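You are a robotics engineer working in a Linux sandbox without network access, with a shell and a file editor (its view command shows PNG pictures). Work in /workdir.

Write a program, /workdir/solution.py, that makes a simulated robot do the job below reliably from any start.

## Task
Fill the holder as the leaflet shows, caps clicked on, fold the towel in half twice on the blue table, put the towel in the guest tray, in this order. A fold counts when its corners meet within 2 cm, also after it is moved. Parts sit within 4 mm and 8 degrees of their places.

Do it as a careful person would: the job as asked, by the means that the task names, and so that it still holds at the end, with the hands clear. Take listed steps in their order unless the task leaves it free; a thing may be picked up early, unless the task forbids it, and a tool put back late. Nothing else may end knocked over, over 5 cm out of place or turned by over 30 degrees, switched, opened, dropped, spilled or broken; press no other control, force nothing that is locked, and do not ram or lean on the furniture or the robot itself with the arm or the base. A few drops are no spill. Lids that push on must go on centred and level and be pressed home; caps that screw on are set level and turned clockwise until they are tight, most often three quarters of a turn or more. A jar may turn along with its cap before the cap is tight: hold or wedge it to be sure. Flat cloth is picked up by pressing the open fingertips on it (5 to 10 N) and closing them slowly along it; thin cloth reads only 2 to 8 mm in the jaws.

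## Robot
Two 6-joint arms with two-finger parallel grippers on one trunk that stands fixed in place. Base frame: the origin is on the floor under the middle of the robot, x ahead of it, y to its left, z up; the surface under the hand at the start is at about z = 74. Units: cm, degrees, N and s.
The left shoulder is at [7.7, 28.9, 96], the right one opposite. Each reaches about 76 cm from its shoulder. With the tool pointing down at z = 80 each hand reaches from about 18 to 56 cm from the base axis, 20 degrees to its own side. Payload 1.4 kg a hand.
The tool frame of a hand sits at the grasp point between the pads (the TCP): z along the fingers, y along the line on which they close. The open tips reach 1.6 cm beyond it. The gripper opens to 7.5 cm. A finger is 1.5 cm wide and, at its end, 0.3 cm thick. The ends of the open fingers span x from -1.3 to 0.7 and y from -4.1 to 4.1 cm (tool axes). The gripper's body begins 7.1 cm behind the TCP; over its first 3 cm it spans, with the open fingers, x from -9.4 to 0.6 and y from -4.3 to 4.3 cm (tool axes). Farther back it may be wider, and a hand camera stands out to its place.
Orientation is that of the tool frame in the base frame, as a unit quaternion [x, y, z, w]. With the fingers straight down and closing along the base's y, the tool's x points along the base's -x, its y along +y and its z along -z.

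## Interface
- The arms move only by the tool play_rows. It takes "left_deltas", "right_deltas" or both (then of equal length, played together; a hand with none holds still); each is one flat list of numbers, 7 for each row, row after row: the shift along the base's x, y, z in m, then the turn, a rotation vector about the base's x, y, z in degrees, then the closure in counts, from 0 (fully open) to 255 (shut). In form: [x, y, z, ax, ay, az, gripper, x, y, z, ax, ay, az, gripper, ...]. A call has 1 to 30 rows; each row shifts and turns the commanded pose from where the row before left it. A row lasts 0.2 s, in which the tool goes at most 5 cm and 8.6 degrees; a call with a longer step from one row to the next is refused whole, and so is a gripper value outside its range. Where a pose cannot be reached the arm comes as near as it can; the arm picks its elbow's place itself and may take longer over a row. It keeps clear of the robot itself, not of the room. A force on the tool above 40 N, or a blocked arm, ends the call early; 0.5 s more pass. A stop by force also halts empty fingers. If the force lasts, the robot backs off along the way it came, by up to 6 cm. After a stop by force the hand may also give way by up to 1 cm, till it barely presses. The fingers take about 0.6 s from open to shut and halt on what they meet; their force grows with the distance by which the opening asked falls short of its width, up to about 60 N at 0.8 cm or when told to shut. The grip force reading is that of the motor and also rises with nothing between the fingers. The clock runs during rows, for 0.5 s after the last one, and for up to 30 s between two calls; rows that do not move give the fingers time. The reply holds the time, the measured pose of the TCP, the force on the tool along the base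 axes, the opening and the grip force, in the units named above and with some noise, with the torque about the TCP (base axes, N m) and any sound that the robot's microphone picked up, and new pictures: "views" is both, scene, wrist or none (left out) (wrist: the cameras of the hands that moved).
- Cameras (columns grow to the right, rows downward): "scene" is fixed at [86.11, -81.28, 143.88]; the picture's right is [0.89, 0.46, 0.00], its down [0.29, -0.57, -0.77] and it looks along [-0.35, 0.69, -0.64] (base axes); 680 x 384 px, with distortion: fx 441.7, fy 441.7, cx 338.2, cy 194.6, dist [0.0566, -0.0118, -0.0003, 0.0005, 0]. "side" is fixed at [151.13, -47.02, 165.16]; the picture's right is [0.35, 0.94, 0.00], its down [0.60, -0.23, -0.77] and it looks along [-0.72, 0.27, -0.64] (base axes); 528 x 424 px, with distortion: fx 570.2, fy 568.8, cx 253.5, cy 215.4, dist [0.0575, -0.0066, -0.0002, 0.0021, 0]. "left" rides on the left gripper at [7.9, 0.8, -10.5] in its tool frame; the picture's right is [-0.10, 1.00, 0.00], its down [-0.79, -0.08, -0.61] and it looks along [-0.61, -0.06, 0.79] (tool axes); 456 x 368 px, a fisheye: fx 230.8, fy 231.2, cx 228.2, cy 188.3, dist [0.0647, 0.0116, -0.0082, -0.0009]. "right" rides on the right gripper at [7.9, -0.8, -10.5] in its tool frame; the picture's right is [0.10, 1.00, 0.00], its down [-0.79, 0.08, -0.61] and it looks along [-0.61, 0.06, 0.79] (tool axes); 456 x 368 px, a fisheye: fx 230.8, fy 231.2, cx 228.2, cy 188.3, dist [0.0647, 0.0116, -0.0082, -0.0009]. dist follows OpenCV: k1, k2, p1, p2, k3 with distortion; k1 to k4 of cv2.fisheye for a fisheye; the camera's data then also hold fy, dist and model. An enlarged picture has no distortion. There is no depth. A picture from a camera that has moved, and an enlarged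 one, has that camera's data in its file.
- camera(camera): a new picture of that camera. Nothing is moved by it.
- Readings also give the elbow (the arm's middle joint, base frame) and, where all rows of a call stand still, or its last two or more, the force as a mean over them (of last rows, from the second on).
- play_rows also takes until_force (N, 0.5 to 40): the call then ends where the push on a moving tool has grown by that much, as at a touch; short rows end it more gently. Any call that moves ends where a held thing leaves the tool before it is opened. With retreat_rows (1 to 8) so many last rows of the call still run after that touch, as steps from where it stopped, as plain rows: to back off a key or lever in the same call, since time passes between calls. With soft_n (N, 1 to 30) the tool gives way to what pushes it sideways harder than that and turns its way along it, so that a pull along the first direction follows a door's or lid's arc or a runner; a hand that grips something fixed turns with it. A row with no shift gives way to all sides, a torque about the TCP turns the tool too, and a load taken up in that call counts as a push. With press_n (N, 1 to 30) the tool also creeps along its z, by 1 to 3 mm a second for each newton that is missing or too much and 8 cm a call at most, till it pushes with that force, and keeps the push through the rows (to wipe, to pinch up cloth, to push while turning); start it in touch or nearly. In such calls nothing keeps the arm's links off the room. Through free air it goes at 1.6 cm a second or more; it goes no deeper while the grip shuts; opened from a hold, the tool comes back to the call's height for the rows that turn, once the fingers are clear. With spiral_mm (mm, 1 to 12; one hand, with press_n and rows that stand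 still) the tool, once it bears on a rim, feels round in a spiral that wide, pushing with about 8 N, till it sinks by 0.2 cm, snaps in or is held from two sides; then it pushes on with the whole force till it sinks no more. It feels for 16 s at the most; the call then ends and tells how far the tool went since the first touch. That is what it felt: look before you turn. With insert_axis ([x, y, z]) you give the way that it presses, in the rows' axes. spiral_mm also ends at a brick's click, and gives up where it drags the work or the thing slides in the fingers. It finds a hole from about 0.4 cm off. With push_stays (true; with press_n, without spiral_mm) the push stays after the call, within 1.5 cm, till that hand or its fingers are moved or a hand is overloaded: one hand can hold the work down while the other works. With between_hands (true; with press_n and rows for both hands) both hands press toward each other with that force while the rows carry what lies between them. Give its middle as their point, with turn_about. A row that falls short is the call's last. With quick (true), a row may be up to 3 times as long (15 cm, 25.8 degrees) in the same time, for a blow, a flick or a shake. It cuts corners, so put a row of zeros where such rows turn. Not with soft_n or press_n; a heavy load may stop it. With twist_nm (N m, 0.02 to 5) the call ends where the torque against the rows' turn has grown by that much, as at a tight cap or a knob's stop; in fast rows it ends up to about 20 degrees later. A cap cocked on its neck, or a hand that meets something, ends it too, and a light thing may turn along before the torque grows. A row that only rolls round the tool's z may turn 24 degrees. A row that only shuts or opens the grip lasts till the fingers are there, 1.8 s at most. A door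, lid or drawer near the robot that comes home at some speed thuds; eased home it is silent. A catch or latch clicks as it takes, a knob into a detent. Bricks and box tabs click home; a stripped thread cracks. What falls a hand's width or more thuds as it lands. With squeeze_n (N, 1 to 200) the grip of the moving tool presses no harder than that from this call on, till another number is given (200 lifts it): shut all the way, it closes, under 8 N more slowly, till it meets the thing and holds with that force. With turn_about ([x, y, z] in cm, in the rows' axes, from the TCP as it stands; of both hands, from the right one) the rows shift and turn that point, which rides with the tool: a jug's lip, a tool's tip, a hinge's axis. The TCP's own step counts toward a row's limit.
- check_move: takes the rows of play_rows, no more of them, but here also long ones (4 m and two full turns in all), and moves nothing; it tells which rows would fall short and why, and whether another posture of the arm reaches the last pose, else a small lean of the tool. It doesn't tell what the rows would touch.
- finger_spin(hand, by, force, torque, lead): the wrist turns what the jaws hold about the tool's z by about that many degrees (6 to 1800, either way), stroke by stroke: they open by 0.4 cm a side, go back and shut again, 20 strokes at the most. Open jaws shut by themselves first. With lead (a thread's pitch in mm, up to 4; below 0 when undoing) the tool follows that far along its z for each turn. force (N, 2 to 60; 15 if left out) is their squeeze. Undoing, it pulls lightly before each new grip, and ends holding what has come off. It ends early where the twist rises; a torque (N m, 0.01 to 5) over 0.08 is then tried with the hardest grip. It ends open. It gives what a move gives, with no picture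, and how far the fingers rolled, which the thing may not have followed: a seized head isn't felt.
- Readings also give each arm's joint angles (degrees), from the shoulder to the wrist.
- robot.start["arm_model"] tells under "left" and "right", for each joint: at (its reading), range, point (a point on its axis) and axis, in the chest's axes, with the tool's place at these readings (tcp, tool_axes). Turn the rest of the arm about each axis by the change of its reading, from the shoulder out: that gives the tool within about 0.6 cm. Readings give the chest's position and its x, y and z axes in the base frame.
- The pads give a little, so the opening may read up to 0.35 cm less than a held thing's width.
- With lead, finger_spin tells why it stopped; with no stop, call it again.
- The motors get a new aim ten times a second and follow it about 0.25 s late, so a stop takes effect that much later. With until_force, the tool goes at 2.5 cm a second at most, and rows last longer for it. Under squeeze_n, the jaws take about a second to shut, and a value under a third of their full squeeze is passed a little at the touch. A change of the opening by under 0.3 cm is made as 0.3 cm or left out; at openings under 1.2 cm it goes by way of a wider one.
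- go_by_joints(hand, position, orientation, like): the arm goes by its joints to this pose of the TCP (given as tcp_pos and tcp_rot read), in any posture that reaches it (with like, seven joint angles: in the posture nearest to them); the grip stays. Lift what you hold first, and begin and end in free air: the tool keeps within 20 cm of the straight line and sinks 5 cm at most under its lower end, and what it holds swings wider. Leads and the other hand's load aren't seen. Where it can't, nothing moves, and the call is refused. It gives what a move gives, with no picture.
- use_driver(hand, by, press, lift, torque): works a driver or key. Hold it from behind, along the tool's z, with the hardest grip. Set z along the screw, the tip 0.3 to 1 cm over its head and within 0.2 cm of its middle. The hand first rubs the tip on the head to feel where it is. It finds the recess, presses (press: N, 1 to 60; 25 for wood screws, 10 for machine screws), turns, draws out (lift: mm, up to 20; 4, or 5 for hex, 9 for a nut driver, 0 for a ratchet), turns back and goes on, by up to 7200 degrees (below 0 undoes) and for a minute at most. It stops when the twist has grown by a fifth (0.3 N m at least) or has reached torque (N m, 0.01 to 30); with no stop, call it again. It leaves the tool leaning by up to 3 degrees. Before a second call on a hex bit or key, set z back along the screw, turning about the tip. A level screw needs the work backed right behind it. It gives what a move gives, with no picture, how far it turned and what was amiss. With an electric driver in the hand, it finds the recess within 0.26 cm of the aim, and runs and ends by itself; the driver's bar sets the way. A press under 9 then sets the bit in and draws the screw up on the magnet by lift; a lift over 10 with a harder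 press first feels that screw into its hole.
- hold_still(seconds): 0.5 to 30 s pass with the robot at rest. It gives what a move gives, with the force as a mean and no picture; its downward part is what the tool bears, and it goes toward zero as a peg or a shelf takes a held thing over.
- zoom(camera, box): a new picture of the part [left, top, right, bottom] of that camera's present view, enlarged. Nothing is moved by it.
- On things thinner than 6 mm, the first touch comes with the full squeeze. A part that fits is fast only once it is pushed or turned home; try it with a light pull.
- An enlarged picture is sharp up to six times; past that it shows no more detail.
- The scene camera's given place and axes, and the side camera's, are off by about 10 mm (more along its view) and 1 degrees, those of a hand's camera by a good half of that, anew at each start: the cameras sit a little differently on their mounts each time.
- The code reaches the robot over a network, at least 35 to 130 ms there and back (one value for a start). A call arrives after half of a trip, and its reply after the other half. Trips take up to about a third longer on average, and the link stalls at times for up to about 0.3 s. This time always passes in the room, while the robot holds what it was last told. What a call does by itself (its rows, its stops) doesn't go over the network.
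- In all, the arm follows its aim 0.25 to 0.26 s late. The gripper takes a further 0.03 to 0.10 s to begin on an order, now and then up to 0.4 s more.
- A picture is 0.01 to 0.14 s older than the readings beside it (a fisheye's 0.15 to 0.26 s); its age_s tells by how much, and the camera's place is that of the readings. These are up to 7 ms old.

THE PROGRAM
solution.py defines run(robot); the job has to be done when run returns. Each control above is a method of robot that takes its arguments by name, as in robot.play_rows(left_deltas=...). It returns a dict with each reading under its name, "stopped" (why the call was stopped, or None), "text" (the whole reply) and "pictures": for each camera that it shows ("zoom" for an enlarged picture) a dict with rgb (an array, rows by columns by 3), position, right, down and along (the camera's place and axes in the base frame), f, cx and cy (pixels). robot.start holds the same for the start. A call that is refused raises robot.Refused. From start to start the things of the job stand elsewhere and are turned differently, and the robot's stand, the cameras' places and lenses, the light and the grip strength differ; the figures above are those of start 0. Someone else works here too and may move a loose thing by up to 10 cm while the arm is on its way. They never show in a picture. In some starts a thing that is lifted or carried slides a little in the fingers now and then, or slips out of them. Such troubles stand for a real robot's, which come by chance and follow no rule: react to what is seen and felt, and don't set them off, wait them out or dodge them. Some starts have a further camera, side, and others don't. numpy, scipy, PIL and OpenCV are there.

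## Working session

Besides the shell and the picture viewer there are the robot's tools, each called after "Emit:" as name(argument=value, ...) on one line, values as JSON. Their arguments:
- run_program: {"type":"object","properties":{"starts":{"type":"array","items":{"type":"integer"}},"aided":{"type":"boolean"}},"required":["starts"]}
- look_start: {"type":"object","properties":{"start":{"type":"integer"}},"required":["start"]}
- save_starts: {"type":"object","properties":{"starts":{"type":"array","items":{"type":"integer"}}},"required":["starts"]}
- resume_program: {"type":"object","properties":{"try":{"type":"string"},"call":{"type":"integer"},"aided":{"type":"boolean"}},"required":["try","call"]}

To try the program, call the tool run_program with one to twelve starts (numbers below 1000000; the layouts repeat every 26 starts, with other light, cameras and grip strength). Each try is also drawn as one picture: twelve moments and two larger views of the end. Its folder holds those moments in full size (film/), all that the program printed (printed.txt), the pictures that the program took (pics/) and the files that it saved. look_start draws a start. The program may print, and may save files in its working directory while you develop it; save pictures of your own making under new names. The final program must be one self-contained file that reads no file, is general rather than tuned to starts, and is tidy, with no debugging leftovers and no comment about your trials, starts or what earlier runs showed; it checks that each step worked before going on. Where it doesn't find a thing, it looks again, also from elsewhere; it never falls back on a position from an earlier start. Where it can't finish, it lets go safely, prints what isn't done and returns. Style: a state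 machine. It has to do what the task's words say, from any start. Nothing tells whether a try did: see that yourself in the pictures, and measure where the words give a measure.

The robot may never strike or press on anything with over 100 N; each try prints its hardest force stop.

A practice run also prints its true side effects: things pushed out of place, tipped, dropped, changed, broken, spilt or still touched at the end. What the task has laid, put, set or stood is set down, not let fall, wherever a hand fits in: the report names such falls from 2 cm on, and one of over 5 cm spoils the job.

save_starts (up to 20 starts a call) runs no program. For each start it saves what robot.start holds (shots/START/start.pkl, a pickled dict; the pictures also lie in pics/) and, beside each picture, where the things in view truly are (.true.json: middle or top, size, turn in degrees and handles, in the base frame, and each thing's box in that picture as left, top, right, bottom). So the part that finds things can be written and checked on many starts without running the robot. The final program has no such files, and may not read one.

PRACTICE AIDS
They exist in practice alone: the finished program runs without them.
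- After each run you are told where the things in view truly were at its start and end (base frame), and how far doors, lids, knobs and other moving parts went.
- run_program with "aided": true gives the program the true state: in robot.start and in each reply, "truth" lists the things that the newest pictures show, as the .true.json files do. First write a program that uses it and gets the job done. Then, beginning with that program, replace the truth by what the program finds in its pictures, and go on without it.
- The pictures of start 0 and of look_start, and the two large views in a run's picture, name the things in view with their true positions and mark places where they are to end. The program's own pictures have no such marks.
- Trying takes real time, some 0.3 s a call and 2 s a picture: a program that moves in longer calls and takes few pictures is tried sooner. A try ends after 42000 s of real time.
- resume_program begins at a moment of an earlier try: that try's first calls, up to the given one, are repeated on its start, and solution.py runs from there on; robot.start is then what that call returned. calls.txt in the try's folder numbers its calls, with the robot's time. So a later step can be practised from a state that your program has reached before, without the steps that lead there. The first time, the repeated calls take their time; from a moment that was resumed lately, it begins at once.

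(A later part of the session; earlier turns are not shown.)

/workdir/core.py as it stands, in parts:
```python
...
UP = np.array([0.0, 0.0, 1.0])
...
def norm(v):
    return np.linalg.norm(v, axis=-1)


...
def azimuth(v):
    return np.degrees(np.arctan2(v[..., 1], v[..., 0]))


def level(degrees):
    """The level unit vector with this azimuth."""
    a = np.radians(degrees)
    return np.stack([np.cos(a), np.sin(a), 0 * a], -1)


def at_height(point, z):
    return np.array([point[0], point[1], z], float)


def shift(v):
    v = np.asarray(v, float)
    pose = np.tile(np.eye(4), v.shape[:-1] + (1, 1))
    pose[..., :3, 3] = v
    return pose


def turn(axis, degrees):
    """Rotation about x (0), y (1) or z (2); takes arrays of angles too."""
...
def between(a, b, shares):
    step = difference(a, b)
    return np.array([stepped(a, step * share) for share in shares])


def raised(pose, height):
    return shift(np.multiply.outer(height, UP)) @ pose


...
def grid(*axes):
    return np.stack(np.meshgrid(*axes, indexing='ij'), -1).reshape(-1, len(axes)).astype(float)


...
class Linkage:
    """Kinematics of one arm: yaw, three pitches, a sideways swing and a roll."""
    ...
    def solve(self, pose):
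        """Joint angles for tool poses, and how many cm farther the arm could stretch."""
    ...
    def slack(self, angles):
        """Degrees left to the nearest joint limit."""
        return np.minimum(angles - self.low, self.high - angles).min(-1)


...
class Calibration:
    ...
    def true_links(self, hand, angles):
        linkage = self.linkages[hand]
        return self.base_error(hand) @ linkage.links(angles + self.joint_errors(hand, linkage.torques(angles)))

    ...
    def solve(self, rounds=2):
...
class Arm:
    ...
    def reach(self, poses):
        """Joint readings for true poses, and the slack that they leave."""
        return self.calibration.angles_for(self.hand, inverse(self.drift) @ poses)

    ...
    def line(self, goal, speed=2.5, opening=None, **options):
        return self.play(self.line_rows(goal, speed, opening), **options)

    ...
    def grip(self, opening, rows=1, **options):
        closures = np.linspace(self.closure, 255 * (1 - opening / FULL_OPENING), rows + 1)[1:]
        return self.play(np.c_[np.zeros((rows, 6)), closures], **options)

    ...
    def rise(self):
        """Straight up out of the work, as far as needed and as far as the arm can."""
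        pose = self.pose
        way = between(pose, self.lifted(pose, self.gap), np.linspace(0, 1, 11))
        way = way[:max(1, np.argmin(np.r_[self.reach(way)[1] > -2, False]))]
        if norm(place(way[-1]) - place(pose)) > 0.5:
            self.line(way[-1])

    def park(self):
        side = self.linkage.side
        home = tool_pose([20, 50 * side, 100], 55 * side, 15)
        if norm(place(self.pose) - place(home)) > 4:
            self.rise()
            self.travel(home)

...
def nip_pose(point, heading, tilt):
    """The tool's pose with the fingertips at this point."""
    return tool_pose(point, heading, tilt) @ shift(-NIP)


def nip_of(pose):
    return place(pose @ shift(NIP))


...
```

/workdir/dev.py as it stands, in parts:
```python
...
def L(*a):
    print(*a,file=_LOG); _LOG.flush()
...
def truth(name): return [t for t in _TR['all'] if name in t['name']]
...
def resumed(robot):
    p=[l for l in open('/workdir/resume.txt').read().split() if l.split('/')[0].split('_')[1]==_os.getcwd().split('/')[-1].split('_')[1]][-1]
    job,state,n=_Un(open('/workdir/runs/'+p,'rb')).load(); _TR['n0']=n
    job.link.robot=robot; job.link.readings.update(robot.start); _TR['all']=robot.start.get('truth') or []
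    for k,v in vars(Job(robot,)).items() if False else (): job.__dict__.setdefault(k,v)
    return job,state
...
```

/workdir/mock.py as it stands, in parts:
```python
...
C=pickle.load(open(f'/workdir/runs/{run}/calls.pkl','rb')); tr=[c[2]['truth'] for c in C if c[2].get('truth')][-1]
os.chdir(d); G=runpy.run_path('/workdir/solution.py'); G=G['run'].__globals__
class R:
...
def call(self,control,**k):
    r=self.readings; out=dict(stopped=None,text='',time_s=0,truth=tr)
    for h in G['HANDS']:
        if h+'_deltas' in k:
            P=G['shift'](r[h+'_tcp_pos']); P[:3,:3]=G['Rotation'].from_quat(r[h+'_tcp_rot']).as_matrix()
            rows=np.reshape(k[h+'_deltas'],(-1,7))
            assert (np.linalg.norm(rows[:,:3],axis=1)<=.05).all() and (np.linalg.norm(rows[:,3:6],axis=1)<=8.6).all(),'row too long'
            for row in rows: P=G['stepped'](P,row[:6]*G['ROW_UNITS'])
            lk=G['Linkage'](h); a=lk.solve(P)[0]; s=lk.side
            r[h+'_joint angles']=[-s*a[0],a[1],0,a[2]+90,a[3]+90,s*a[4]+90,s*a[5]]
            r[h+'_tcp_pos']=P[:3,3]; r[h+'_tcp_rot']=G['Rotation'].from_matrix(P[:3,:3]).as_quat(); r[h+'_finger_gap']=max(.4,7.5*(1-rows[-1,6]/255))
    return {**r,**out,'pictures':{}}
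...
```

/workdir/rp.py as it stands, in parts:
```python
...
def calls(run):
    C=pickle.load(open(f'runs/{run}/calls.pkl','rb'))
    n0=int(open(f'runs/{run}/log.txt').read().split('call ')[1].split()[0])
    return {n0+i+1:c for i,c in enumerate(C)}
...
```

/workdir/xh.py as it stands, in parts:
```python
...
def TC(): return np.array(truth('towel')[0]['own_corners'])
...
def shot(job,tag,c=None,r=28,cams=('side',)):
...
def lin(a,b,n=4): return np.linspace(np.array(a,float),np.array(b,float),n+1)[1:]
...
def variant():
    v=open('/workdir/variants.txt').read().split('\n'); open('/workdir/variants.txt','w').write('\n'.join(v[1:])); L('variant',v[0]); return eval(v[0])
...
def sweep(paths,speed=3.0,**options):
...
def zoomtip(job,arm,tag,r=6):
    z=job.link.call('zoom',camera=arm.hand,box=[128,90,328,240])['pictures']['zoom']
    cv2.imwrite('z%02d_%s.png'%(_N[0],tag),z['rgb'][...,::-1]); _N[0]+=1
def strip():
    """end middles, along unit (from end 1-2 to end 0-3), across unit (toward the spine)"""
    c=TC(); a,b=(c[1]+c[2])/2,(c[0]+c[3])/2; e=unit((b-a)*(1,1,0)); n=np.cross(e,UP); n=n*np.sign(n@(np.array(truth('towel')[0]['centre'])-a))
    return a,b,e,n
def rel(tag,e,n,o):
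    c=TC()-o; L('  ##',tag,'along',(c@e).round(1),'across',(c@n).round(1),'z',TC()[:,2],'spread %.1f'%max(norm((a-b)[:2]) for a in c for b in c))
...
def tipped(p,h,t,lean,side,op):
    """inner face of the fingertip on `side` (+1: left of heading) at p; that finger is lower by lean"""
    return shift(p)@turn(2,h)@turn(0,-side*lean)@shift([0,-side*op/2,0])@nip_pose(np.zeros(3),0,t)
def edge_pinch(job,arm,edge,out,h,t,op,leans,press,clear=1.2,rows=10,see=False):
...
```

View /workdir/v/a.png

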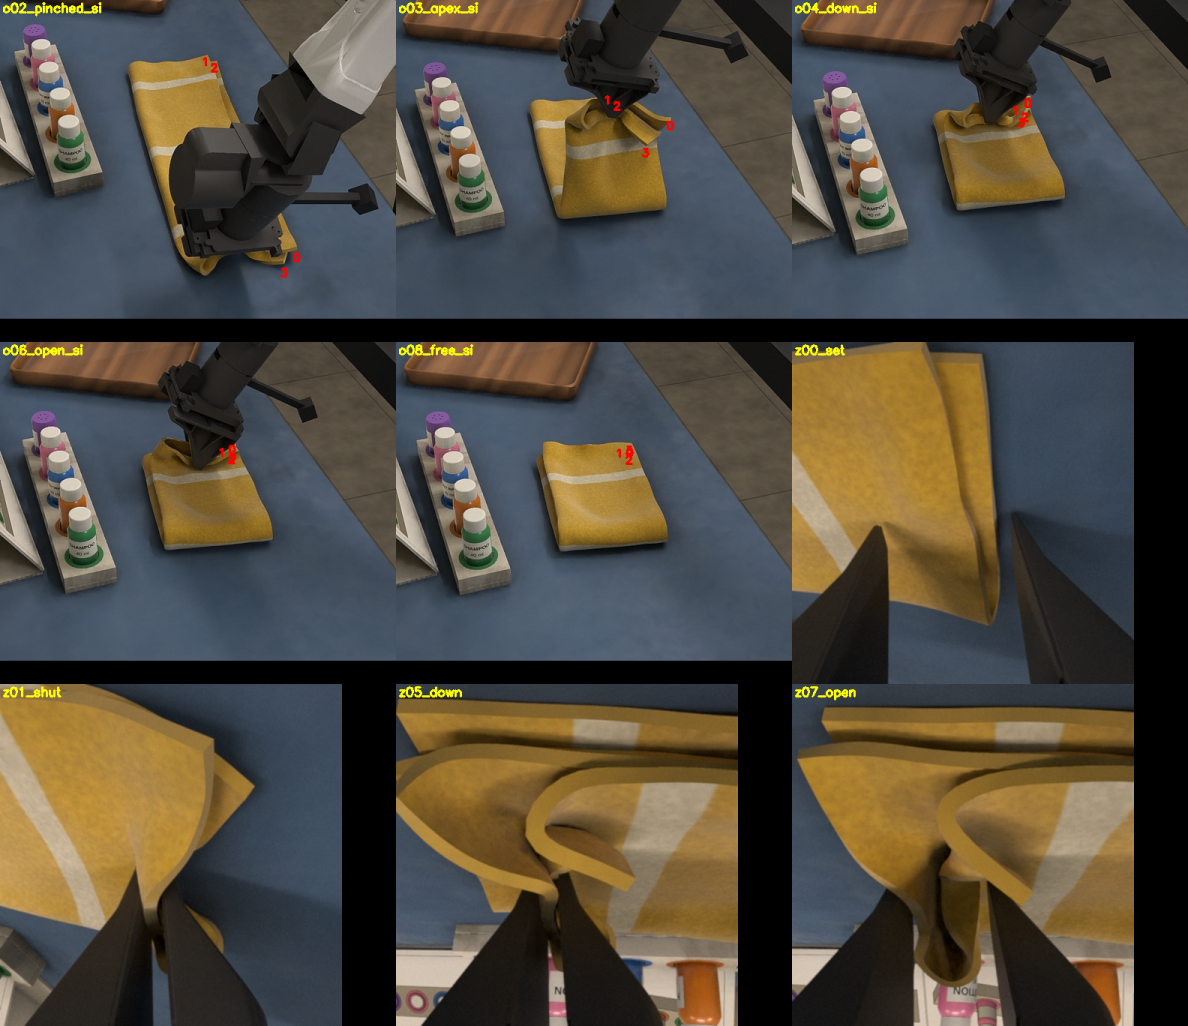

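```bash
cd /workdir
cat >> xh.py <<'EOF'
def fold2(job,arm,op=5,leans=(14,22),press=6,mid=6.5,lean2=5,tilts=(15,35)):
    a,b,e,n=strip(); o=a.copy(); h=azimuth(n)
    side=edge_pinch(job,arm,b+mid*n,e,h,tilts[0],op,leans,press)
    a,_,_,_=strip(); p=nip_of(arm.pose); hem=op-1.2; q=at_height(a+hem*e+mid*n,76.6); R=norm((p-q)[:2])/2
    t=np.linspace(0,np.pi,11)[1:]; pts=p+np.outer((1-np.cos(t))/2,q-p)+np.outer(np.sin(t),UP)*0.8*R
    sweep({arm:np.array([tipped(x,h,tl,ln,side,0) for x,tl,ln in zip(pts,np.linspace(*tilts,10),np.linspace(leans[1],lean2,10))])},2.5)
    arm.grip(3,5); arm.line(raised(arm.pose,4),1); arm.rise(); rel('folded',e,n,o)
    return e,n
def rel4(tag,e,n): rel(tag,e,n,TC().mean(0))
EOF
cat > x1.py <<'EOF'
def main(robot):
    job,state=resumed(robot); sc=job.scene; Lf,Rt=job.arms
    Rt.park(); e,n=fold2(job,Lf); Lf.park(); arm=Rt; rel4('stack',e,n)
    end,op,leans,press,drag=variant()
    c=TC().mean(0); h=azimuth(n)
    edge=c+6.5*n+(18.6*e if end>0 else 0*e)
    side=edge_pinch(job,arm,edge,end*e,h,25,op,leans,press,see=True); rel4('pinched',e,n); shot(job,'pinched',r=20)
    p=nip_of(arm.pose); H=19.5-(op-2)/2
    sweep({arm:np.array([tipped(p+z*UP-end*e*x,h,25,leans[1],side,0) for x,z in((1,5),(4,11),(9,16),(14,H+4))])}); rel4('hang',e,n); shot(job,'hang',r=20)
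    T=at_height(truth('guest tray')[0]['centre'],74.5); ax=level(truth('guest tray')[0]['turn']+90) if 'turn' in truth('guest tray')[0] else level(-29.)
    ax=ax*np.sign(ax@(T-arm.linkage.base)); h2=azimuth(-ax)-90*side; goal=T-ax*(9.5-(op-2)/2)+0.8*UP; e2=-ax*end; n2=level(h2)
    d=np.array([-3,0,1,2.5,5,9,13,H-0.8]); back=np.maximum(d,0); back=back+drag*(1-np.exp(-back/2.5)); back=back[-1]-back
    poses=np.array([tipped(goal+(d[-1]-x)*UP+b*ax,h2,t,ln,side,0) for x,b,t,ln in zip(d,back,np.linspace(10,10,8),np.linspace(40,leans[1],8))])
    sweep({arm:between(arm.pose,poses[0],[.25,.5,.75,1])}); rel4('over',e2,n2); shot(job,'over',r=20)
    sweep({arm:poses[1:5]},2); rel4('touch',e2,n2); shot(job,'touch',r=20)
    sweep({arm:poses[5:]},2); rel4('down',e2,n2); shot(job,'down',r=20)
    arm.grip(4,6); rel4('open',e2,n2); arm.line(raised(arm.pose,4),1); arm.rise(); rel4('free',e2,n2); shot(job,'free',r=20)
EOF
./go1 '(1,7,(17,25),6,4)'; grep -a -o "guest tray.\{200\}" -m1 runs/044_start29/*.txt | head -2; python - <<'EOF'
import pickle
C=pickle.load(open('/workdir/runs/044_start29/calls.pkl','rb'))
print([t for c in C for t in (c[2].get('truth') or []) if 'tray' in t['name']][-2:])
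EOF
```

```text
<run_path>.Trouble: the right arm cannot reach that pose
    slack left [42. 42. 42. 40. 36. 32. 28. 25. 24. 25.]
[{'name': 'tray', 'top': [48.1, -42.3, 74.5], 'size': [19.0, 26.0], 'yaw': -119.0}, {'name': 'guest tray', 'centre': [48.1, -42.3, 75.4], 'size': [20.0, 27.0, 2.8], 'yaw': -119.0, 'tilt': 0, 'foot_top_z': [74.0, 76.8]}]
```

Emit:
resume_program(try="037_start29", call=366, aided=true)

```text
start 29: the program ran to its end; ended at 643 s after 12 calls; force stops 0; side effects: none; picture: runs/045_start29/film.png
truly, at the start (base frame, cm): mini shampoo bottle middle [51.7, 18.0, 77.6], turned 176.0 degrees; mini hair oil bottle middle [76.4, 18.5, 77.6], turned 27.0 degrees; mini body wash bottle middle [32.2, 11.8, 77.6], turned 161.0 degrees; mini lotion bottle middle [62.8, 14.0, 77.6], turned -108.0 degrees; talc shaker middle [52.3, 7.5, 77.3], turned 70.0 degrees; bottle cap middle [45.7, 26.6, 74.8], turned -64.0 degrees; bottle cap middle [54.1, 23.5, 74.8], turned 90.0 degrees; bottle cap middle [52.6, 38.8, 74.8], turned -158.0 degrees; bottle cap middle [46.7, 10.9, 74.8], turned 67.0 degrees; towel middle [46.9, -14.5, 76.3], its own corners [[43.2, -5.2, 74.3], [43.0, -18.4, 74.3], [44.2, -27.9, 74.3], [49.9, -3.7, 74.3]], 26% lying open; blue table top [64.0, -7.0, 74.0], turned -90.0 degrees; tray top [48.1, -42.3, 74.5], turned -119.0 degrees; guest tray middle [48.1, -42.3, 75.4], turned -119.0 degrees; bottle holder middle [62.5, -7.0, 75.2], turned -90.0 degrees
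truly, at the end (base frame, cm): mini shampoo bottle middle [62.5, 4.3, 78.4], turned 166.0 degrees; mini hair oil bottle middle [62.4, -1.3, 78.4], turned 36.0 degrees; mini body wash bottle middle [62.6, -7.1, 78.4], turned 132.0 degrees; mini lotion bottle middle [62.6, -12.6, 78.4], turned -145.0 degrees; talc shaker middle [62.6, -18.2, 78.1], turned 58.0 degrees; bottle cap middle [62.6, -7.1, 81.9], turned -93.0 degrees; bottle cap middle [62.4, -1.3, 81.9], turned 69.0 degrees; bottle cap middle [62.5, 4.3, 81.9], turned 166.0 degrees; bottle cap middle [62.6, -12.6, 81.9], turned 39.0 degrees; towel middle [45.2, -3.9, 75.3], its own corners [[37.4, -12.4, 75.1], [39.0, -12.9, 75.1], [37.8, -12.2, 74.3], [37.7, -12.0, 75.9]], 26% lying open; blue table top [64.0, -7.0, 74.0], turned -90.0 degrees; tray top [48.1, -42.3, 74.5], turned -119.0 degrees; guest tray middle [48.1, -42.3, 75.4], turned -119.0 degrees
<run_path>.Trouble: the right arm cannot reach that pose
```

```bash
cd /workdir && ./sh1 4 0.7 '[oz]*.png'; grep -a slack $(ls -d runs/0* | tail -1)/log.txt
```

```text
   gap 0.63 nip [ 0.65 -3.23 -0.73]
  ## folded along [ 0.3 -0.   0.6  0.8] across [-0.7  0.9 -0.3 -0.5] z [75.1 75.1 74.3 75.9] spread 1.7
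  ## stack along [-0.1 -0.4  0.2  0.4] across [-0.6  1.1 -0.2 -0.3] z [75.1 75.1 74.3 75.9] spread 1.7
variant (1,7,(17,25),6,4)
    raise Trouble(f'the {self.hand} arm cannot reach that pose')
<run_path>.Trouble: the right arm cannot reach that pose
    slack left [39. 40. 40. 38. 35. 31. 28. 25. 24. 24.]Traceback (most recent call last):
  File "/workdir/vw.py", line 7, in <module>
    save('v/a.png',mont(ims,cols,sc)); print(len(f))
                   ~~~~^^^^^^^^^^^^^
  File "/workdir/mont.py", line 3, in mont
    h=max(i.shape[0] for i in ims);w=max(i.shape[1] for i in ims)
ValueError: max() iterable argument is empty
```

View /workdir/v/a.png

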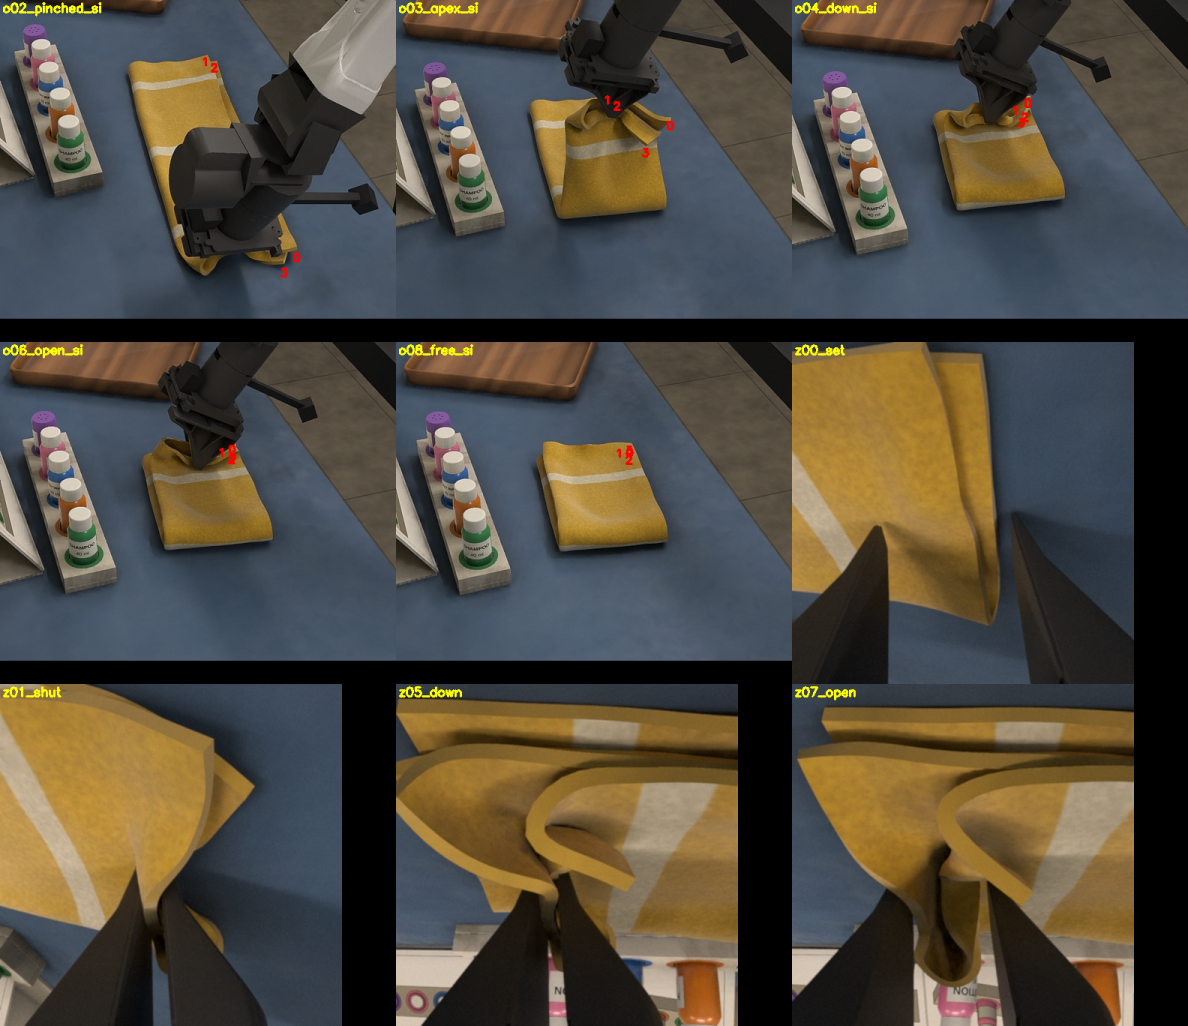

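```bash
cd /workdir && cat > q3.py <<'EOF'
exec(open('core.py').read())
lk=Linkage('right')
print('range of lean (+: tool points to the left of heading) with any tilt in -10..45; rows: azimuth of point left of heading, cols r')
print('   ',*['%7d'%r for r in (20,25,30,35,40,45,50,55,60,65)])
for az in (0,15,30,45,60,75,90,105,120):
    row=[]
    for r in (20,25,30,35,40,45,50,55,60,65):
        t,l=grid(np.arange(-10,46,5),np.arange(-40,61,2.5)).T
        P=shift([6+r,-30,74.5])@turn(2,-az)@turn(0,l)@nip_pose(np.zeros((len(t),3)),0*t,t)
        a,s=lk.solve(P); ok=(lk.slack(a)>4)&(s>0.7)
        row.append('%3d..%2d'%(l[ok].min(),l[ok].max()) if ok.any() else '   -   ')
    print('%3d'%az,*row)
EOF
python q3.py
```

```text
range of lean (+: tool points to the left of heading) with any tilt in -10..45; rows: azimuth of point left of heading, cols r
         20      25      30      35      40      45      50      55      60      65
  0 -40..60 -40..60 -40..60 -40..60 -40..60 -40..60 -40..60 -40..60 -40..60 -40..60
 15 -40..60 -40..60 -40..60 -40..60 -40..60 -40..60 -40..60 -40..60 -40..60 -20..60
 30 -40..60 -40..60 -40..60 -40..60 -40..60 -40..60 -40..60 -40..60 -25..60  -2..60
 45 -40..60 -40..60 -40..60 -40..60 -40..60 -40..60 -37..60 -25..60 -10..60   7..60
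 60 -40..60 -40..60 -40..60 -40..60 -40..60 -35..60 -22..60 -10..60   2..60  15..60
 75 -40..60 -40..60 -40..60 -37..60 -30..60 -22..60 -10..60   0..60  12..60  25..60
 90 -40..25 -40..37 -40..57 -32..60 -22..60 -15..60  -5..60   5..60  17..60  30..60
105 -40..20 -40..30 -40..52 -35..60 -27..60 -20..60 -10..60   2..60  15..60  27..60
120 -40..15 -40..25 -40..37 -40..52 -32..60 -25..60 -15..60  -2..60  25..60  27..60
```

```bash
cd /workdir && cat >> xh.py <<'EOF'
def tilt_for(arm,p,h,lean,side,op=0,want=10):
    ts=np.arange(-20,66,5.); s=arm.reach(np.array([tipped(p,h,t,lean,side,op) for t in ts]))[1]
    t=ts[np.argmin(abs(ts-want)/20+12/np.clip(s,0.1,20))]; return t
def auto(arm,p,h,lean,side,want=10): return tipped(p,h,tilt_for(arm,p,h,lean,side,0,want),lean,side,0)
EOF
python - <<'EOF'
s=open('/workdir/x1.py').read()
s=s.replace("side=edge_pinch(job,arm,edge,end*e,h,25,op","t0=tilt_for(arm,at_height(edge,84),h,leans[0],end,op); L('##tilt',t0); side=edge_pinch(job,arm,edge,end*e,h,t0,op")
s=s.replace("tipped(p+z*UP-end*e*x,h,25,leans[1],side,0)","auto(arm,p+z*UP-end*e*x,h,leans[1],side,t0)")
s=s.replace("np.linspace(10,10,8)","np.full(8,t0*0.6)")
open('/workdir/x1.py','w').write(s)
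s=open('/workdir/mock.py').read()
s=s.replace("os.chdir(d);","tr2=[c[2]['truth'] for c in pickle.load(open(f'/workdir/runs/{os.environ.get(\"TR\",run)}/calls.pkl','rb')) if c[2].get('truth')][-1]\nos.chdir(d);")
s=s.replace("time_s=0,truth=tr)","time_s=0,truth=tr if len(G['_CALLS'])<int(os.environ.get('AT',0)) else tr2)")
open('/workdir/mock.py','w').write(s)
EOF
TR=045_start29 AT=10 ./go1 '(1,7,(17,25),6,4)'
```

```text
    slack left [42. 42. 42. 40. 36. 32. 28. 25. 24. 25.]
    slack right [22. 25. 33. 36.]
    slack right [52. 56. 48. 30.]
    slack right [31. 35. 36. 37.]
    slack right [38. 39. 34.]
```

```bash
cd /workdir && cat variants.txt && ls -d runs/0* | tail -2 && tail -22 solution.py | cut -c1-160
```

```text
(1,7,(17,25),6,4)
runs/044_start29
runs/045_start29
def tilt_for(arm,p,h,lean,side,op=0,want=10):
    ts=np.arange(-20,66,5.); s=arm.reach(np.array([tipped(p,h,t,lean,side,op) for t in ts]))[1]
    t=ts[np.argmin(abs(ts-want)/20+12/np.clip(s,0.1,20))]; return t
def auto(arm,p,h,lean,side,want=10): return tipped(p,h,tilt_for(arm,p,h,lean,side,0,want),lean,side,0)

def main(robot):
    job,state=resumed(robot); sc=job.scene; Lf,Rt=job.arms
    Rt.park(); e,n=fold2(job,Lf); Lf.park(); arm=Rt; rel4('stack',e,n)
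    end,op,leans,press,drag=variant()
    c=TC().mean(0); h=azimuth(n)
    edge=c+6.5*n+(18.6*e if end>0 else 0*e)
    t0=tilt_for(arm,at_height(edge,84),h,leans[0],end,op); L('##tilt',t0); side=edge_pinch(job,arm,edge,end*e,h,t0,op,leans,press,see=True); rel4('pinched',e,n)
    p=nip_of(arm.pose); H=19.5-(op-2)/2
    sweep({arm:np.array([auto(arm,p+z*UP-end*e*x,h,leans[1],side,t0) for x,z in((1,5),(4,11),(9,16),(14,H+4))])}); rel4('hang',e,n); shot(job,'hang',r=20)
    T=at_height(truth('guest tray')[0]['centre'],74.5); ax=level(truth('guest tray')[0]['turn']+90) if 'turn' in truth('guest tray')[0] else level(-29.)
    ax=ax*np.sign(ax@(T-arm.linkage.base)); h2=azimuth(-ax)-90*side; goal=T-ax*(9.5-(op-2)/2)+0.8*UP; e2=-ax*end; n2=level(h2)
    d=np.array([-3,0,1,2.5,5,9,13,H-0.8]); back=np.maximum(d,0); back=back+drag*(1-np.exp(-back/2.5)); back=back[-1]-back
    poses=np.array([tipped(goal+(d[-1]-x)*UP+b*ax,h2,t,ln,side,0) for x,b,t,ln in zip(d,back,np.full(8,t0*0.6),np.linspace(40,leans[1],8))])
    sweep({arm:between(arm.pose,poses[0],[.25,.5,.75,1])}); rel4('over',e2,n2); shot(job,'over',r=20)
    sweep({arm:poses[1:5]},2); rel4('touch',e2,n2); shot(job,'touch',r=20)
    sweep({arm:poses[5:]},2); rel4('down',e2,n2); shot(job,'down',r=20)
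    arm.grip(4,6); rel4('open',e2,n2); arm.line(raised(arm.pose,4),1); arm.rise(); rel4('free',e2,n2); shot(job,'free',r=20)
```

Emit:
resume_program(try="037_start29", call=366, aided=true)

```text
start 29: the program ran to its end; ended at 668 s after 34 calls; force stops 0; side effects: none; picture: runs/046_start29/film.png
truly, at the start (base frame, cm): mini shampoo bottle middle [51.7, 18.0, 77.6], turned 176.0 degrees; mini hair oil bottle middle [76.4, 18.5, 77.6], turned 27.0 degrees; mini body wash bottle middle [32.2, 11.8, 77.6], turned 161.0 degrees; mini lotion bottle middle [62.8, 14.0, 77.6], turned -108.0 degrees; talc shaker middle [52.3, 7.5, 77.3], turned 70.0 degrees; bottle cap middle [45.7, 26.6, 74.8], turned -64.0 degrees; bottle cap middle [54.1, 23.5, 74.8], turned 90.0 degrees; bottle cap middle [52.6, 38.8, 74.8], turned -158.0 degrees; bottle cap middle [46.7, 10.9, 74.8], turned 67.0 degrees; towel middle [46.9, -14.5, 76.3], its own corners [[43.2, -5.2, 74.3], [43.0, -18.4, 74.3], [44.2, -27.9, 74.3], [49.9, -3.7, 74.3]], 26% lying open; blue table top [64.0, -7.0, 74.0], turned -90.0 degrees; tray top [48.1, -42.3, 74.5], turned -119.0 degrees; guest tray middle [48.1, -42.3, 75.4], turned -119.0 degrees; bottle holder middle [62.5, -7.0, 75.2], turned -90.0 degrees
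truly, at the end (base frame, cm): mini shampoo bottle middle [62.5, 4.3, 78.4], turned 166.0 degrees; mini hair oil bottle middle [62.4, -1.3, 78.4], turned 36.0 degrees; mini body wash bottle middle [62.6, -7.1, 78.4], turned 132.0 degrees; mini lotion bottle middle [62.6, -12.6, 78.4], turned -145.0 degrees; talc shaker middle [62.6, -18.2, 78.1], turned 58.0 degrees; bottle cap middle [62.6, -7.1, 81.9], turned -93.0 degrees; bottle cap middle [62.4, -1.3, 81.9], turned 69.0 degrees; bottle cap middle [62.5, 4.3, 81.9], turned 166.0 degrees; bottle cap middle [62.6, -12.6, 81.9], turned 39.0 degrees; towel middle [48.3, -45.3, 76.0], its own corners [[51.8, -55.0, 75.6], [51.8, -53.6, 74.8], [49.3, -50.6, 74.8], [48.7, -55.8, 77.7]], 27% lying open; blue table top [64.0, -7.0, 74.0], turned -90.0 degrees; tray top [48.1, -42.3, 74.5], turned -119.0 degrees; guest tray middle [48.1, -42.3, 75.4], turned -119.0 degrees; bottle holder middle [62.5, -7.0, 75.2], turned -90.0 degrees
```

```bash
cd /workdir && rm -f v/a.png; ./sh1 4 0.7 '[oz]*.png'
```

```text
   gap 0.66 nip [ 0.55 -3.32 -0.71]
  ## folded along [ 0.4 -0.   0.6  0.8] across [-0.7  0.9 -0.3 -0.4] z [75.  75.2 74.3 75.9] spread 1.7
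  ## stack along [ 0.  -0.5  0.1  0.3] across [-0.6  1.  -0.2 -0.2] z [75.  75.2 74.3 75.9] spread 1.7
variant (1,7,(17,25),6,4)
##tilt 45.0
   gap 1.14 nip [ 0.37 -3.86 -0.21]
  ## pinched along [-0.1 -0.6  0.   0.7] across [-0.6  1.1 -0.2 -0.3] z [75.2 75.2 74.3 75.9] spread 1.9
  ## hang along [-0.5  0.3  0.6 -0.3] across [-0.2  1.   0.1 -0.9] z [79.  77.3 75.9 81.2] spread 2.0
  ## over along [-1.5 -0.9  4.3 -1.9] across [-0.8  0.8  2.4 -2.4] z [78.  75.9 74.8 81.5] spread 7.9
  ## touch along [-0.9  0.4  4.  -3.5] across [-0.1  1.   2.5 -3.4] z [76.5 74.8 74.8 77.8] spread 9.5
  ## down along [-2.  -1.1  2.6  0.5] across [-0.4  0.8  2.3 -2.6] z [75.7 74.8 74.8 77.5] spread 5.3
  ## open along [-1.8 -1.1  2.4  0.4] across [-0.4  0.8  2.2 -2.6] z [75.6 74.8 74.8 77.6] spread 5.2
  ## free along [-1.8 -1.2  2.5  0.5] across [-0.4  0.8  2.2 -2.6] z [75.6 74.8 74.8 77.7] spread 5.2
8
```

View /workdir/v/a.png

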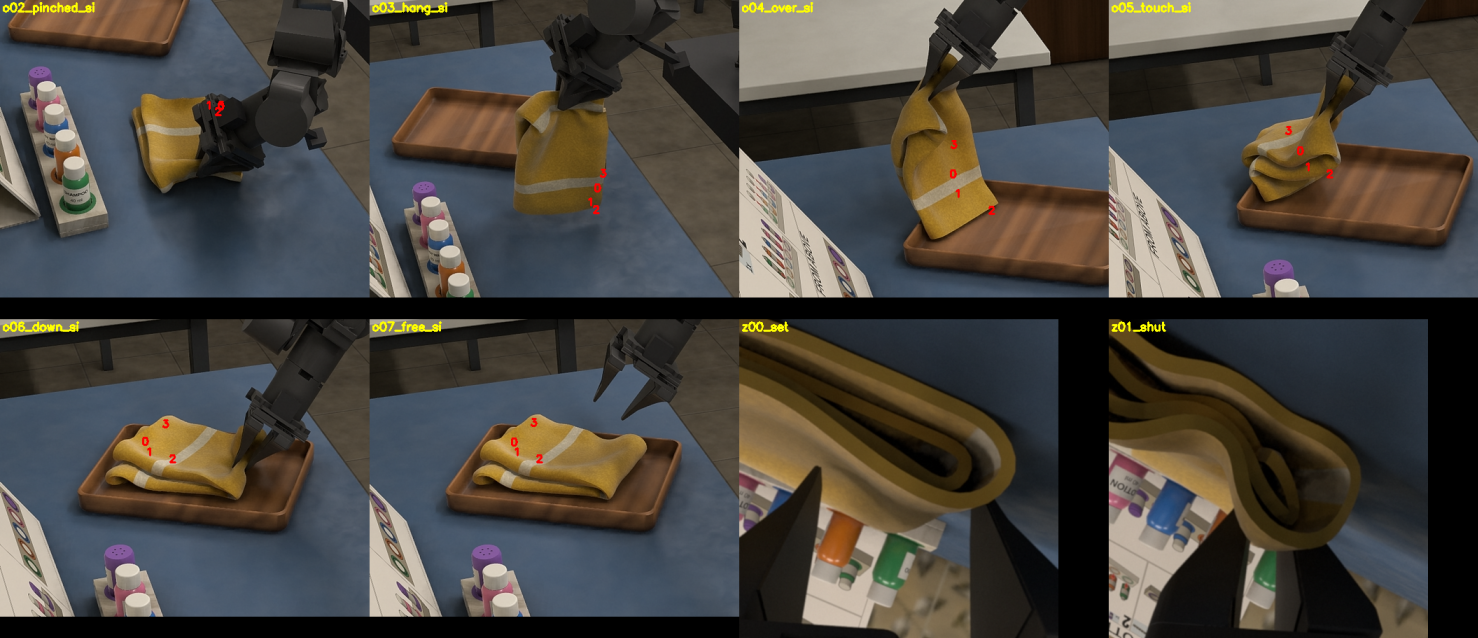

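```bash
cd /workdir && python - <<'EOF'
s=open('/workdir/x1.py').read()
s=s.replace("H=19.5-(op-2)/2","H=20.5")
s=s.replace("d=np.array([-3,0,1,2.5,5,9,13,H-0.8]); back=np.maximum(d,0); back=back+drag*(1-np.exp(-back/2.5)); back=back[-1]-back",
 "d=np.array([-2,0,1.5,3.5,6,10,14,H-1.3]); back=np.maximum(d,0); back=0.85*back+drag*(1-np.exp(-back/4)); back=back[-1]-back")
s=s.replace("(14,H+4)","(14,H+3)").replace("np.linspace(40,leans[1],8)","np.linspace(35,leans[1],8)")
open('/workdir/x1.py','w').write(s)
EOF
TR=045_start29 AT=10 ./go1 '(1,7,(17,25),6,6)'
```

```text
    slack left [42. 42. 42. 40. 36. 32. 28. 25. 24. 25.]
    slack right [22. 25. 33. 32.]
    slack right [46. 47. 36. 15.]
    slack right [16. 24. 34. 37.]
    slack right [37. 38. 34.]
```

Emit:
resume_program(try="037_start29", call=366, aided=true)

```text
start 29: the program ran to its end; ended at 678 s after 34 calls; force stops 0; side effects: none; picture: runs/047_start29/film.png
truly, at the start (base frame, cm): mini shampoo bottle middle [51.7, 18.0, 77.6], turned 176.0 degrees; mini hair oil bottle middle [76.4, 18.5, 77.6], turned 27.0 degrees; mini body wash bottle middle [32.2, 11.8, 77.6], turned 161.0 degrees; mini lotion bottle middle [62.8, 14.0, 77.6], turned -108.0 degrees; talc shaker middle [52.3, 7.5, 77.3], turned 70.0 degrees; bottle cap middle [45.7, 26.6, 74.8], turned -64.0 degrees; bottle cap middle [54.1, 23.5, 74.8], turned 90.0 degrees; bottle cap middle [52.6, 38.8, 74.8], turned -158.0 degrees; bottle cap middle [46.7, 10.9, 74.8], turned 67.0 degrees; towel middle [46.9, -14.5, 76.3], its own corners [[43.2, -5.2, 74.3], [43.0, -18.4, 74.3], [44.2, -27.9, 74.3], [49.9, -3.7, 74.3]], 26% lying open; blue table top [64.0, -7.0, 74.0], turned -90.0 degrees; tray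 top [48.1, -42.3, 74.5], turned -119.0 degrees; guest tray middle [48.1, -42.3, 75.4], turned -119.0 degrees; bottle holder middle [62.5, -7.0, 75.2], turned -90.0 degrees
truly, at the end (base frame, cm): mini shampoo bottle middle [62.5, 4.3, 78.4], turned 166.0 degrees; mini hair oil bottle middle [62.4, -1.3, 78.4], turned 36.0 degrees; mini body wash bottle middle [62.6, -7.1, 78.4], turned 132.0 degrees; mini lotion bottle middle [62.6, -12.6, 78.4], turned -145.0 degrees; talc shaker middle [62.6, -18.2, 78.1], turned 58.0 degrees; bottle cap middle [62.6, -7.1, 81.9], turned -93.0 degrees; bottle cap middle [62.4, -1.3, 81.9], turned 69.0 degrees; bottle cap middle [62.5, 4.3, 81.9], turned 166.0 degrees; bottle cap middle [62.6, -12.6, 81.9], turned 39.0 degrees; towel middle [48.3, -45.3, 75.8], its own corners [[51.0, -55.8, 77.5], [54.9, -54.4, 76.1], [53.9, -54.1, 74.8], [48.7, -55.5, 78.0]], 28% lying open; blue table top [64.0, -7.0, 74.0], turned -90.0 degrees; tray top [48.0, -42.3, 74.5], turned -119.0 degrees; guest tray middle [48.0, -42.3, 75.4], turned -119.0 degrees; bottle holder middle [62.5, -7.0, 75.2], turned -90.0 degrees
```

```bash
cd /workdir && rm -f v/a.png; ./sh1 4 0.7 'o0[4-9]*.png'
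```

```text
   gap 0.81 nip [ 0.57 -3.23 -0.68]
  ## folded along [1.  0.1 0.6 1.2] across [-1.1  0.7 -0.5 -0.9] z [74.9 75.2 74.3 75.9] spread 2.0
  ## stack along [ 0.3 -0.7 -0.2  0.5] across [-0.6  1.2 -0.1 -0.4] z [74.9 75.2 74.3 75.9] spread 2.0
variant (1,7,(17,25),6,6)
##tilt 45.0
   gap 0.96 nip [ 0.46 -3.77 -0.13]
  ## pinched along [ 0.1 -0.9 -0.3  1.1] across [-0.6  1.1 -0.1 -0.5] z [75.1 75.2 74.3 75.8] spread 2.5
  ## hang along [-1.   0.4  1.8 -1.2] across [-0.7  2.  -0.2 -1.2] z [81.1 78.8 78.  83.2] spread 3.7
  ## over along [-1.5  0.3  2.4 -1.2] across [-2.   3.5  1.1 -2.6] z [80.2 77.  76.5 82.8] spread 6.2
  ## touch along [-2.  -0.1  2.8 -0.6] across [-2.7  3.2  3.1 -3.7] z [75.7 77.3 76.6 77.8] spread 7.6
  ## down along [ 0.6 -2.1 -1.2  2.7] across [-1.3  1.8  1.6 -2.2] z [77.4 75.9 74.8 77.9] spread 6.2
  ## open along [ 0.6 -2.2 -1.1  2.7] across [-1.3  1.8  1.6 -2.1] z [77.5 76.  74.8 78. ] spread 6.3
  ## free along [ 0.6 -2.2 -1.1  2.7] across [-1.3  1.8  1.6 -2.1] z [77.5 76.1 74.8 78. ] spread 6.3
4
```

View /workdir/v/a.png

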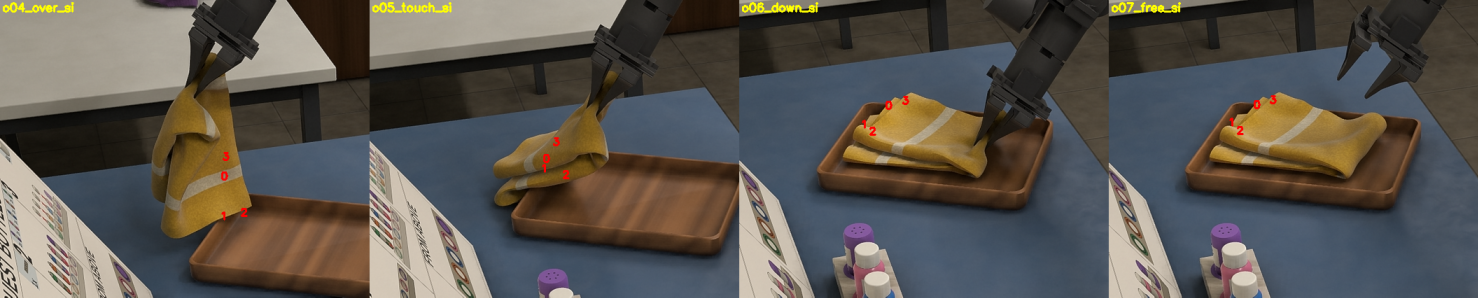

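```bash
cd /workdir && python - <<'EOF'
s=open('/workdir/x1.py').read()
s=s.replace("end,op,leans,press,drag=variant()","end,op,leans,press,drag,mid,H=variant()").replace("c+6.5*n","c+mid*n").replace("; H=20.5","")
s=s.replace("sweep({arm:between(arm.pose,poses[0],[.25,.5,.75,1])})","A=arm.reach(arm.pose)[0]; sweep({arm:arm.calibration.true_links(arm.hand,lin(A,arm.reach(poses[0])[0],6))[:,6]})")
s=s.replace("h2=azimuth(-ax)-90*side","h2=azimuth(-ax)-90*side; L('##h2',h2)").replace("np.full(8,t0*0.6)","np.full(8,t0)")
s=s.replace("shot(job,'free',r=20)","shot(job,'free',r=20); zoomtip(job,arm,'free')").replace("rel4('open',e2,n2);","rel4('open',e2,n2); zoomtip(job,arm,'open');")
open('/workdir/x1.py','w').write(s)
EOF
TR=045_start29 AT=10 ./go1 '(-1,7,(20,28),6,4,5,19)'; grep -a "##tilt\|##h2" runs/mock_start29/log.txt
```

```text
    slack left [42. 42. 42. 40. 36. 32. 28. 25. 24. 25.]
    slack right [44. 36. 23. 16.]
    slack right [17. 18. 19. 20. 22. 18.]
    slack right [18. 17. 16. 16.]
    slack right [14. 13. 11.]
##tilt 10.0
##h2 241.0
```

Emit:
resume_program(try="037_start29", call=366, aided=true)

```text
start 29: the program ran to its end; ended at 660 s after 24 calls; force stops 0; side effects: guest towel is still touched; picture: runs/048_start29/film.png
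truly, at the start (base frame, cm): mini shampoo bottle middle [51.7, 18.0, 77.6], turned 176.0 degrees; mini hair oil bottle middle [76.4, 18.5, 77.6], turned 27.0 degrees; mini body wash bottle middle [32.2, 11.8, 77.6], turned 161.0 degrees; mini lotion bottle middle [62.8, 14.0, 77.6], turned -108.0 degrees; talc shaker middle [52.3, 7.5, 77.3], turned 70.0 degrees; bottle cap middle [45.7, 26.6, 74.8], turned -64.0 degrees; bottle cap middle [54.1, 23.5, 74.8], turned 90.0 degrees; bottle cap middle [52.6, 38.8, 74.8], turned -158.0 degrees; bottle cap middle [46.7, 10.9, 74.8], turned 67.0 degrees; towel middle [46.9, -14.5, 76.3], its own corners [[43.2, -5.2, 74.3], [43.0, -18.4, 74.3], [44.2, -27.9, 74.3], [49.9, -3.7, 74.3]], 26% lying open; blue table top [64.0, -7.0, 74.0], turned -90.0 degrees; tray top [48.1, -42.3, 74.5], turned -119.0 degrees; guest tray middle [48.1, -42.3, 75.4], turned -119.0 degrees; bottle holder middle [62.5, -7.0, 75.2], turned -90.0 degrees
truly, at the end (base frame, cm): mini shampoo bottle middle [62.5, 4.3, 78.4], turned 166.0 degrees; mini hair oil bottle middle [62.4, -1.3, 78.4], turned 36.0 degrees; mini body wash bottle middle [62.6, -7.1, 78.4], turned 132.0 degrees; mini lotion bottle middle [62.6, -12.6, 78.4], turned -145.0 degrees; talc shaker middle [62.6, -18.2, 78.1], turned 58.0 degrees; bottle cap middle [62.6, -7.1, 81.9], turned -93.0 degrees; bottle cap middle [62.4, -1.3, 81.9], turned 69.0 degrees; bottle cap middle [62.5, 4.3, 81.9], turned 166.0 degrees; bottle cap middle [62.6, -12.6, 81.9], turned 39.0 degrees; towel middle [46.2, 7.3, 89.1], its own corners [[39.5, 4.6, 95.5], [41.5, 4.2, 94.9], [40.8, 4.1, 93.7], [39.2, 6.9, 98.6]], 11% lying open; blue table top [64.0, -7.0, 74.0], turned -90.0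 degrees; tray top [48.1, -42.3, 74.5], turned -119.0 degrees; bottle holder middle [62.5, -7.0, 75.2], turned -90.0 degrees; leaflet middle [78.0, -17.2, 87.3], turned -87.0 degrees
IndexError: list index out of range
```

```bash
cd /workdir && rm -f v/a.png; ./sh1 4 0.7 '[oz]*.png'
```

```text
   gap 0.63 nip [ 0.65 -3.23 -0.73]
  ## folded along [ 0.3 -0.   0.6  0.8] across [-0.7  0.9 -0.3 -0.5] z [75.1 75.1 74.3 75.9] spread 1.7
  ## stack along [-0.1 -0.4  0.2  0.4] across [-0.6  1.1 -0.2 -0.3] z [75.1 75.1 74.3 75.9] spread 1.7
variant (-1,7,(20,28),6,4,5,19)
##tilt 10.0
   gap 1.14 nip [ 1.11  5.52 -0.23]
  ## pinched along [-0.8 -0.3 -0.6  1.6] across [-0.6  1.2  0.3 -0.9] z [76.5 75.2 74.4 79.7] spread 2.9
  ## hang along [-0.4 -0.7 -0.8  1.9] across [-0.7  1.3  0.6 -1.2] z [95.5 94.9 93.7 98.6] spread 3.5
IndexError: list index out of range
4
```

View /workdir/v/a.png

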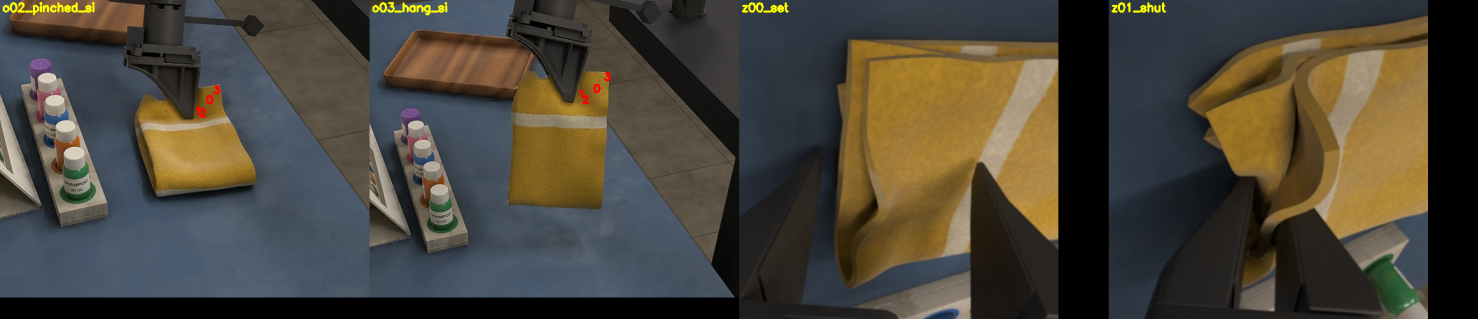

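```bash
cd /workdir && python - <<'EOF'
import re
s=open('/workdir/x1.py').read()
i=s.index("    T=at_height(truth('guest"); j=s.index("\n",i)
s=s[:i]+"    T=np.array([48.1,-42.3,74.5]); ax=level(-29.)"+s[j:]
open('/workdir/x1.py','w').write(s)
EOF
TR=045_start29 AT=10 ./go1 '(-1,7,(20,28),6,4,5,19)'
```

```text
    slack left [42. 42. 42. 40. 36. 32. 28. 25. 24. 25.]
    slack right [44. 36. 23. 16.]
    slack right [17. 18. 19. 20. 22. 18.]
    slack right [18. 17. 16. 16.]
    slack right [14. 13. 11.]
```

Emit:
resume_program(try="037_start29", call=366, aided=true)

```text
start 29: the program ran to its end; ended at 667 s after 36 calls; force stops 0; side effects: none; picture: runs/049_start29/film.png
truly, at the start (base frame, cm): mini shampoo bottle middle [51.7, 18.0, 77.6], turned 176.0 degrees; mini hair oil bottle middle [76.4, 18.5, 77.6], turned 27.0 degrees; mini body wash bottle middle [32.2, 11.8, 77.6], turned 161.0 degrees; mini lotion bottle middle [62.8, 14.0, 77.6], turned -108.0 degrees; talc shaker middle [52.3, 7.5, 77.3], turned 70.0 degrees; bottle cap middle [45.7, 26.6, 74.8], turned -64.0 degrees; bottle cap middle [54.1, 23.5, 74.8], turned 90.0 degrees; bottle cap middle [52.6, 38.8, 74.8], turned -158.0 degrees; bottle cap middle [46.7, 10.9, 74.8], turned 67.0 degrees; towel middle [46.9, -14.5, 76.3], its own corners [[43.2, -5.2, 74.3], [43.0, -18.4, 74.3], [44.2, -27.9, 74.3], [49.9, -3.7, 74.3]], 26% lying open; blue table top [64.0, -7.0, 74.0], turned -90.0 degrees; tray top [48.1, -42.3, 74.5], turned -119.0 degrees; guest tray middle [48.1, -42.3, 75.4], turned -119.0 degrees; bottle holder middle [62.5, -7.0, 75.2], turned -90.0 degrees
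truly, at the end (base frame, cm): mini shampoo bottle middle [62.5, 4.3, 78.4], turned 166.0 degrees; mini hair oil bottle middle [62.4, -1.3, 78.4], turned 36.0 degrees; mini body wash bottle middle [62.6, -7.1, 78.4], turned 132.0 degrees; mini lotion bottle middle [62.6, -12.6, 78.4], turned -145.0 degrees; talc shaker middle [62.6, -18.2, 78.1], turned 59.0 degrees; bottle cap middle [62.6, -7.1, 81.9], turned -93.0 degrees; bottle cap middle [62.4, -1.3, 81.9], turned 69.0 degrees; bottle cap middle [62.5, 4.3, 81.9], turned 166.0 degrees; bottle cap middle [62.6, -12.6, 81.9], turned 39.0 degrees; towel middle [47.2, -43.0, 75.9], its own corners [[40.6, -33.8, 75.6], [39.9, -34.7, 75.5], [41.3, -34.1, 74.8], [41.0, -33.8, 76.7]], 26% lying open; blue table top [64.0, -7.0, 74.0], turned -90.0 degrees; tray top [48.1, -42.3, 74.5], turned -119.0 degrees; guest tray middle [48.1, -42.3, 75.4], turned -119.0 degrees; bottle holder middle [62.5, -7.0, 75.2], turned -90.0 degrees; leaflet middle [78.0, -17.2, 87.3], turned -87.0 degrees
```

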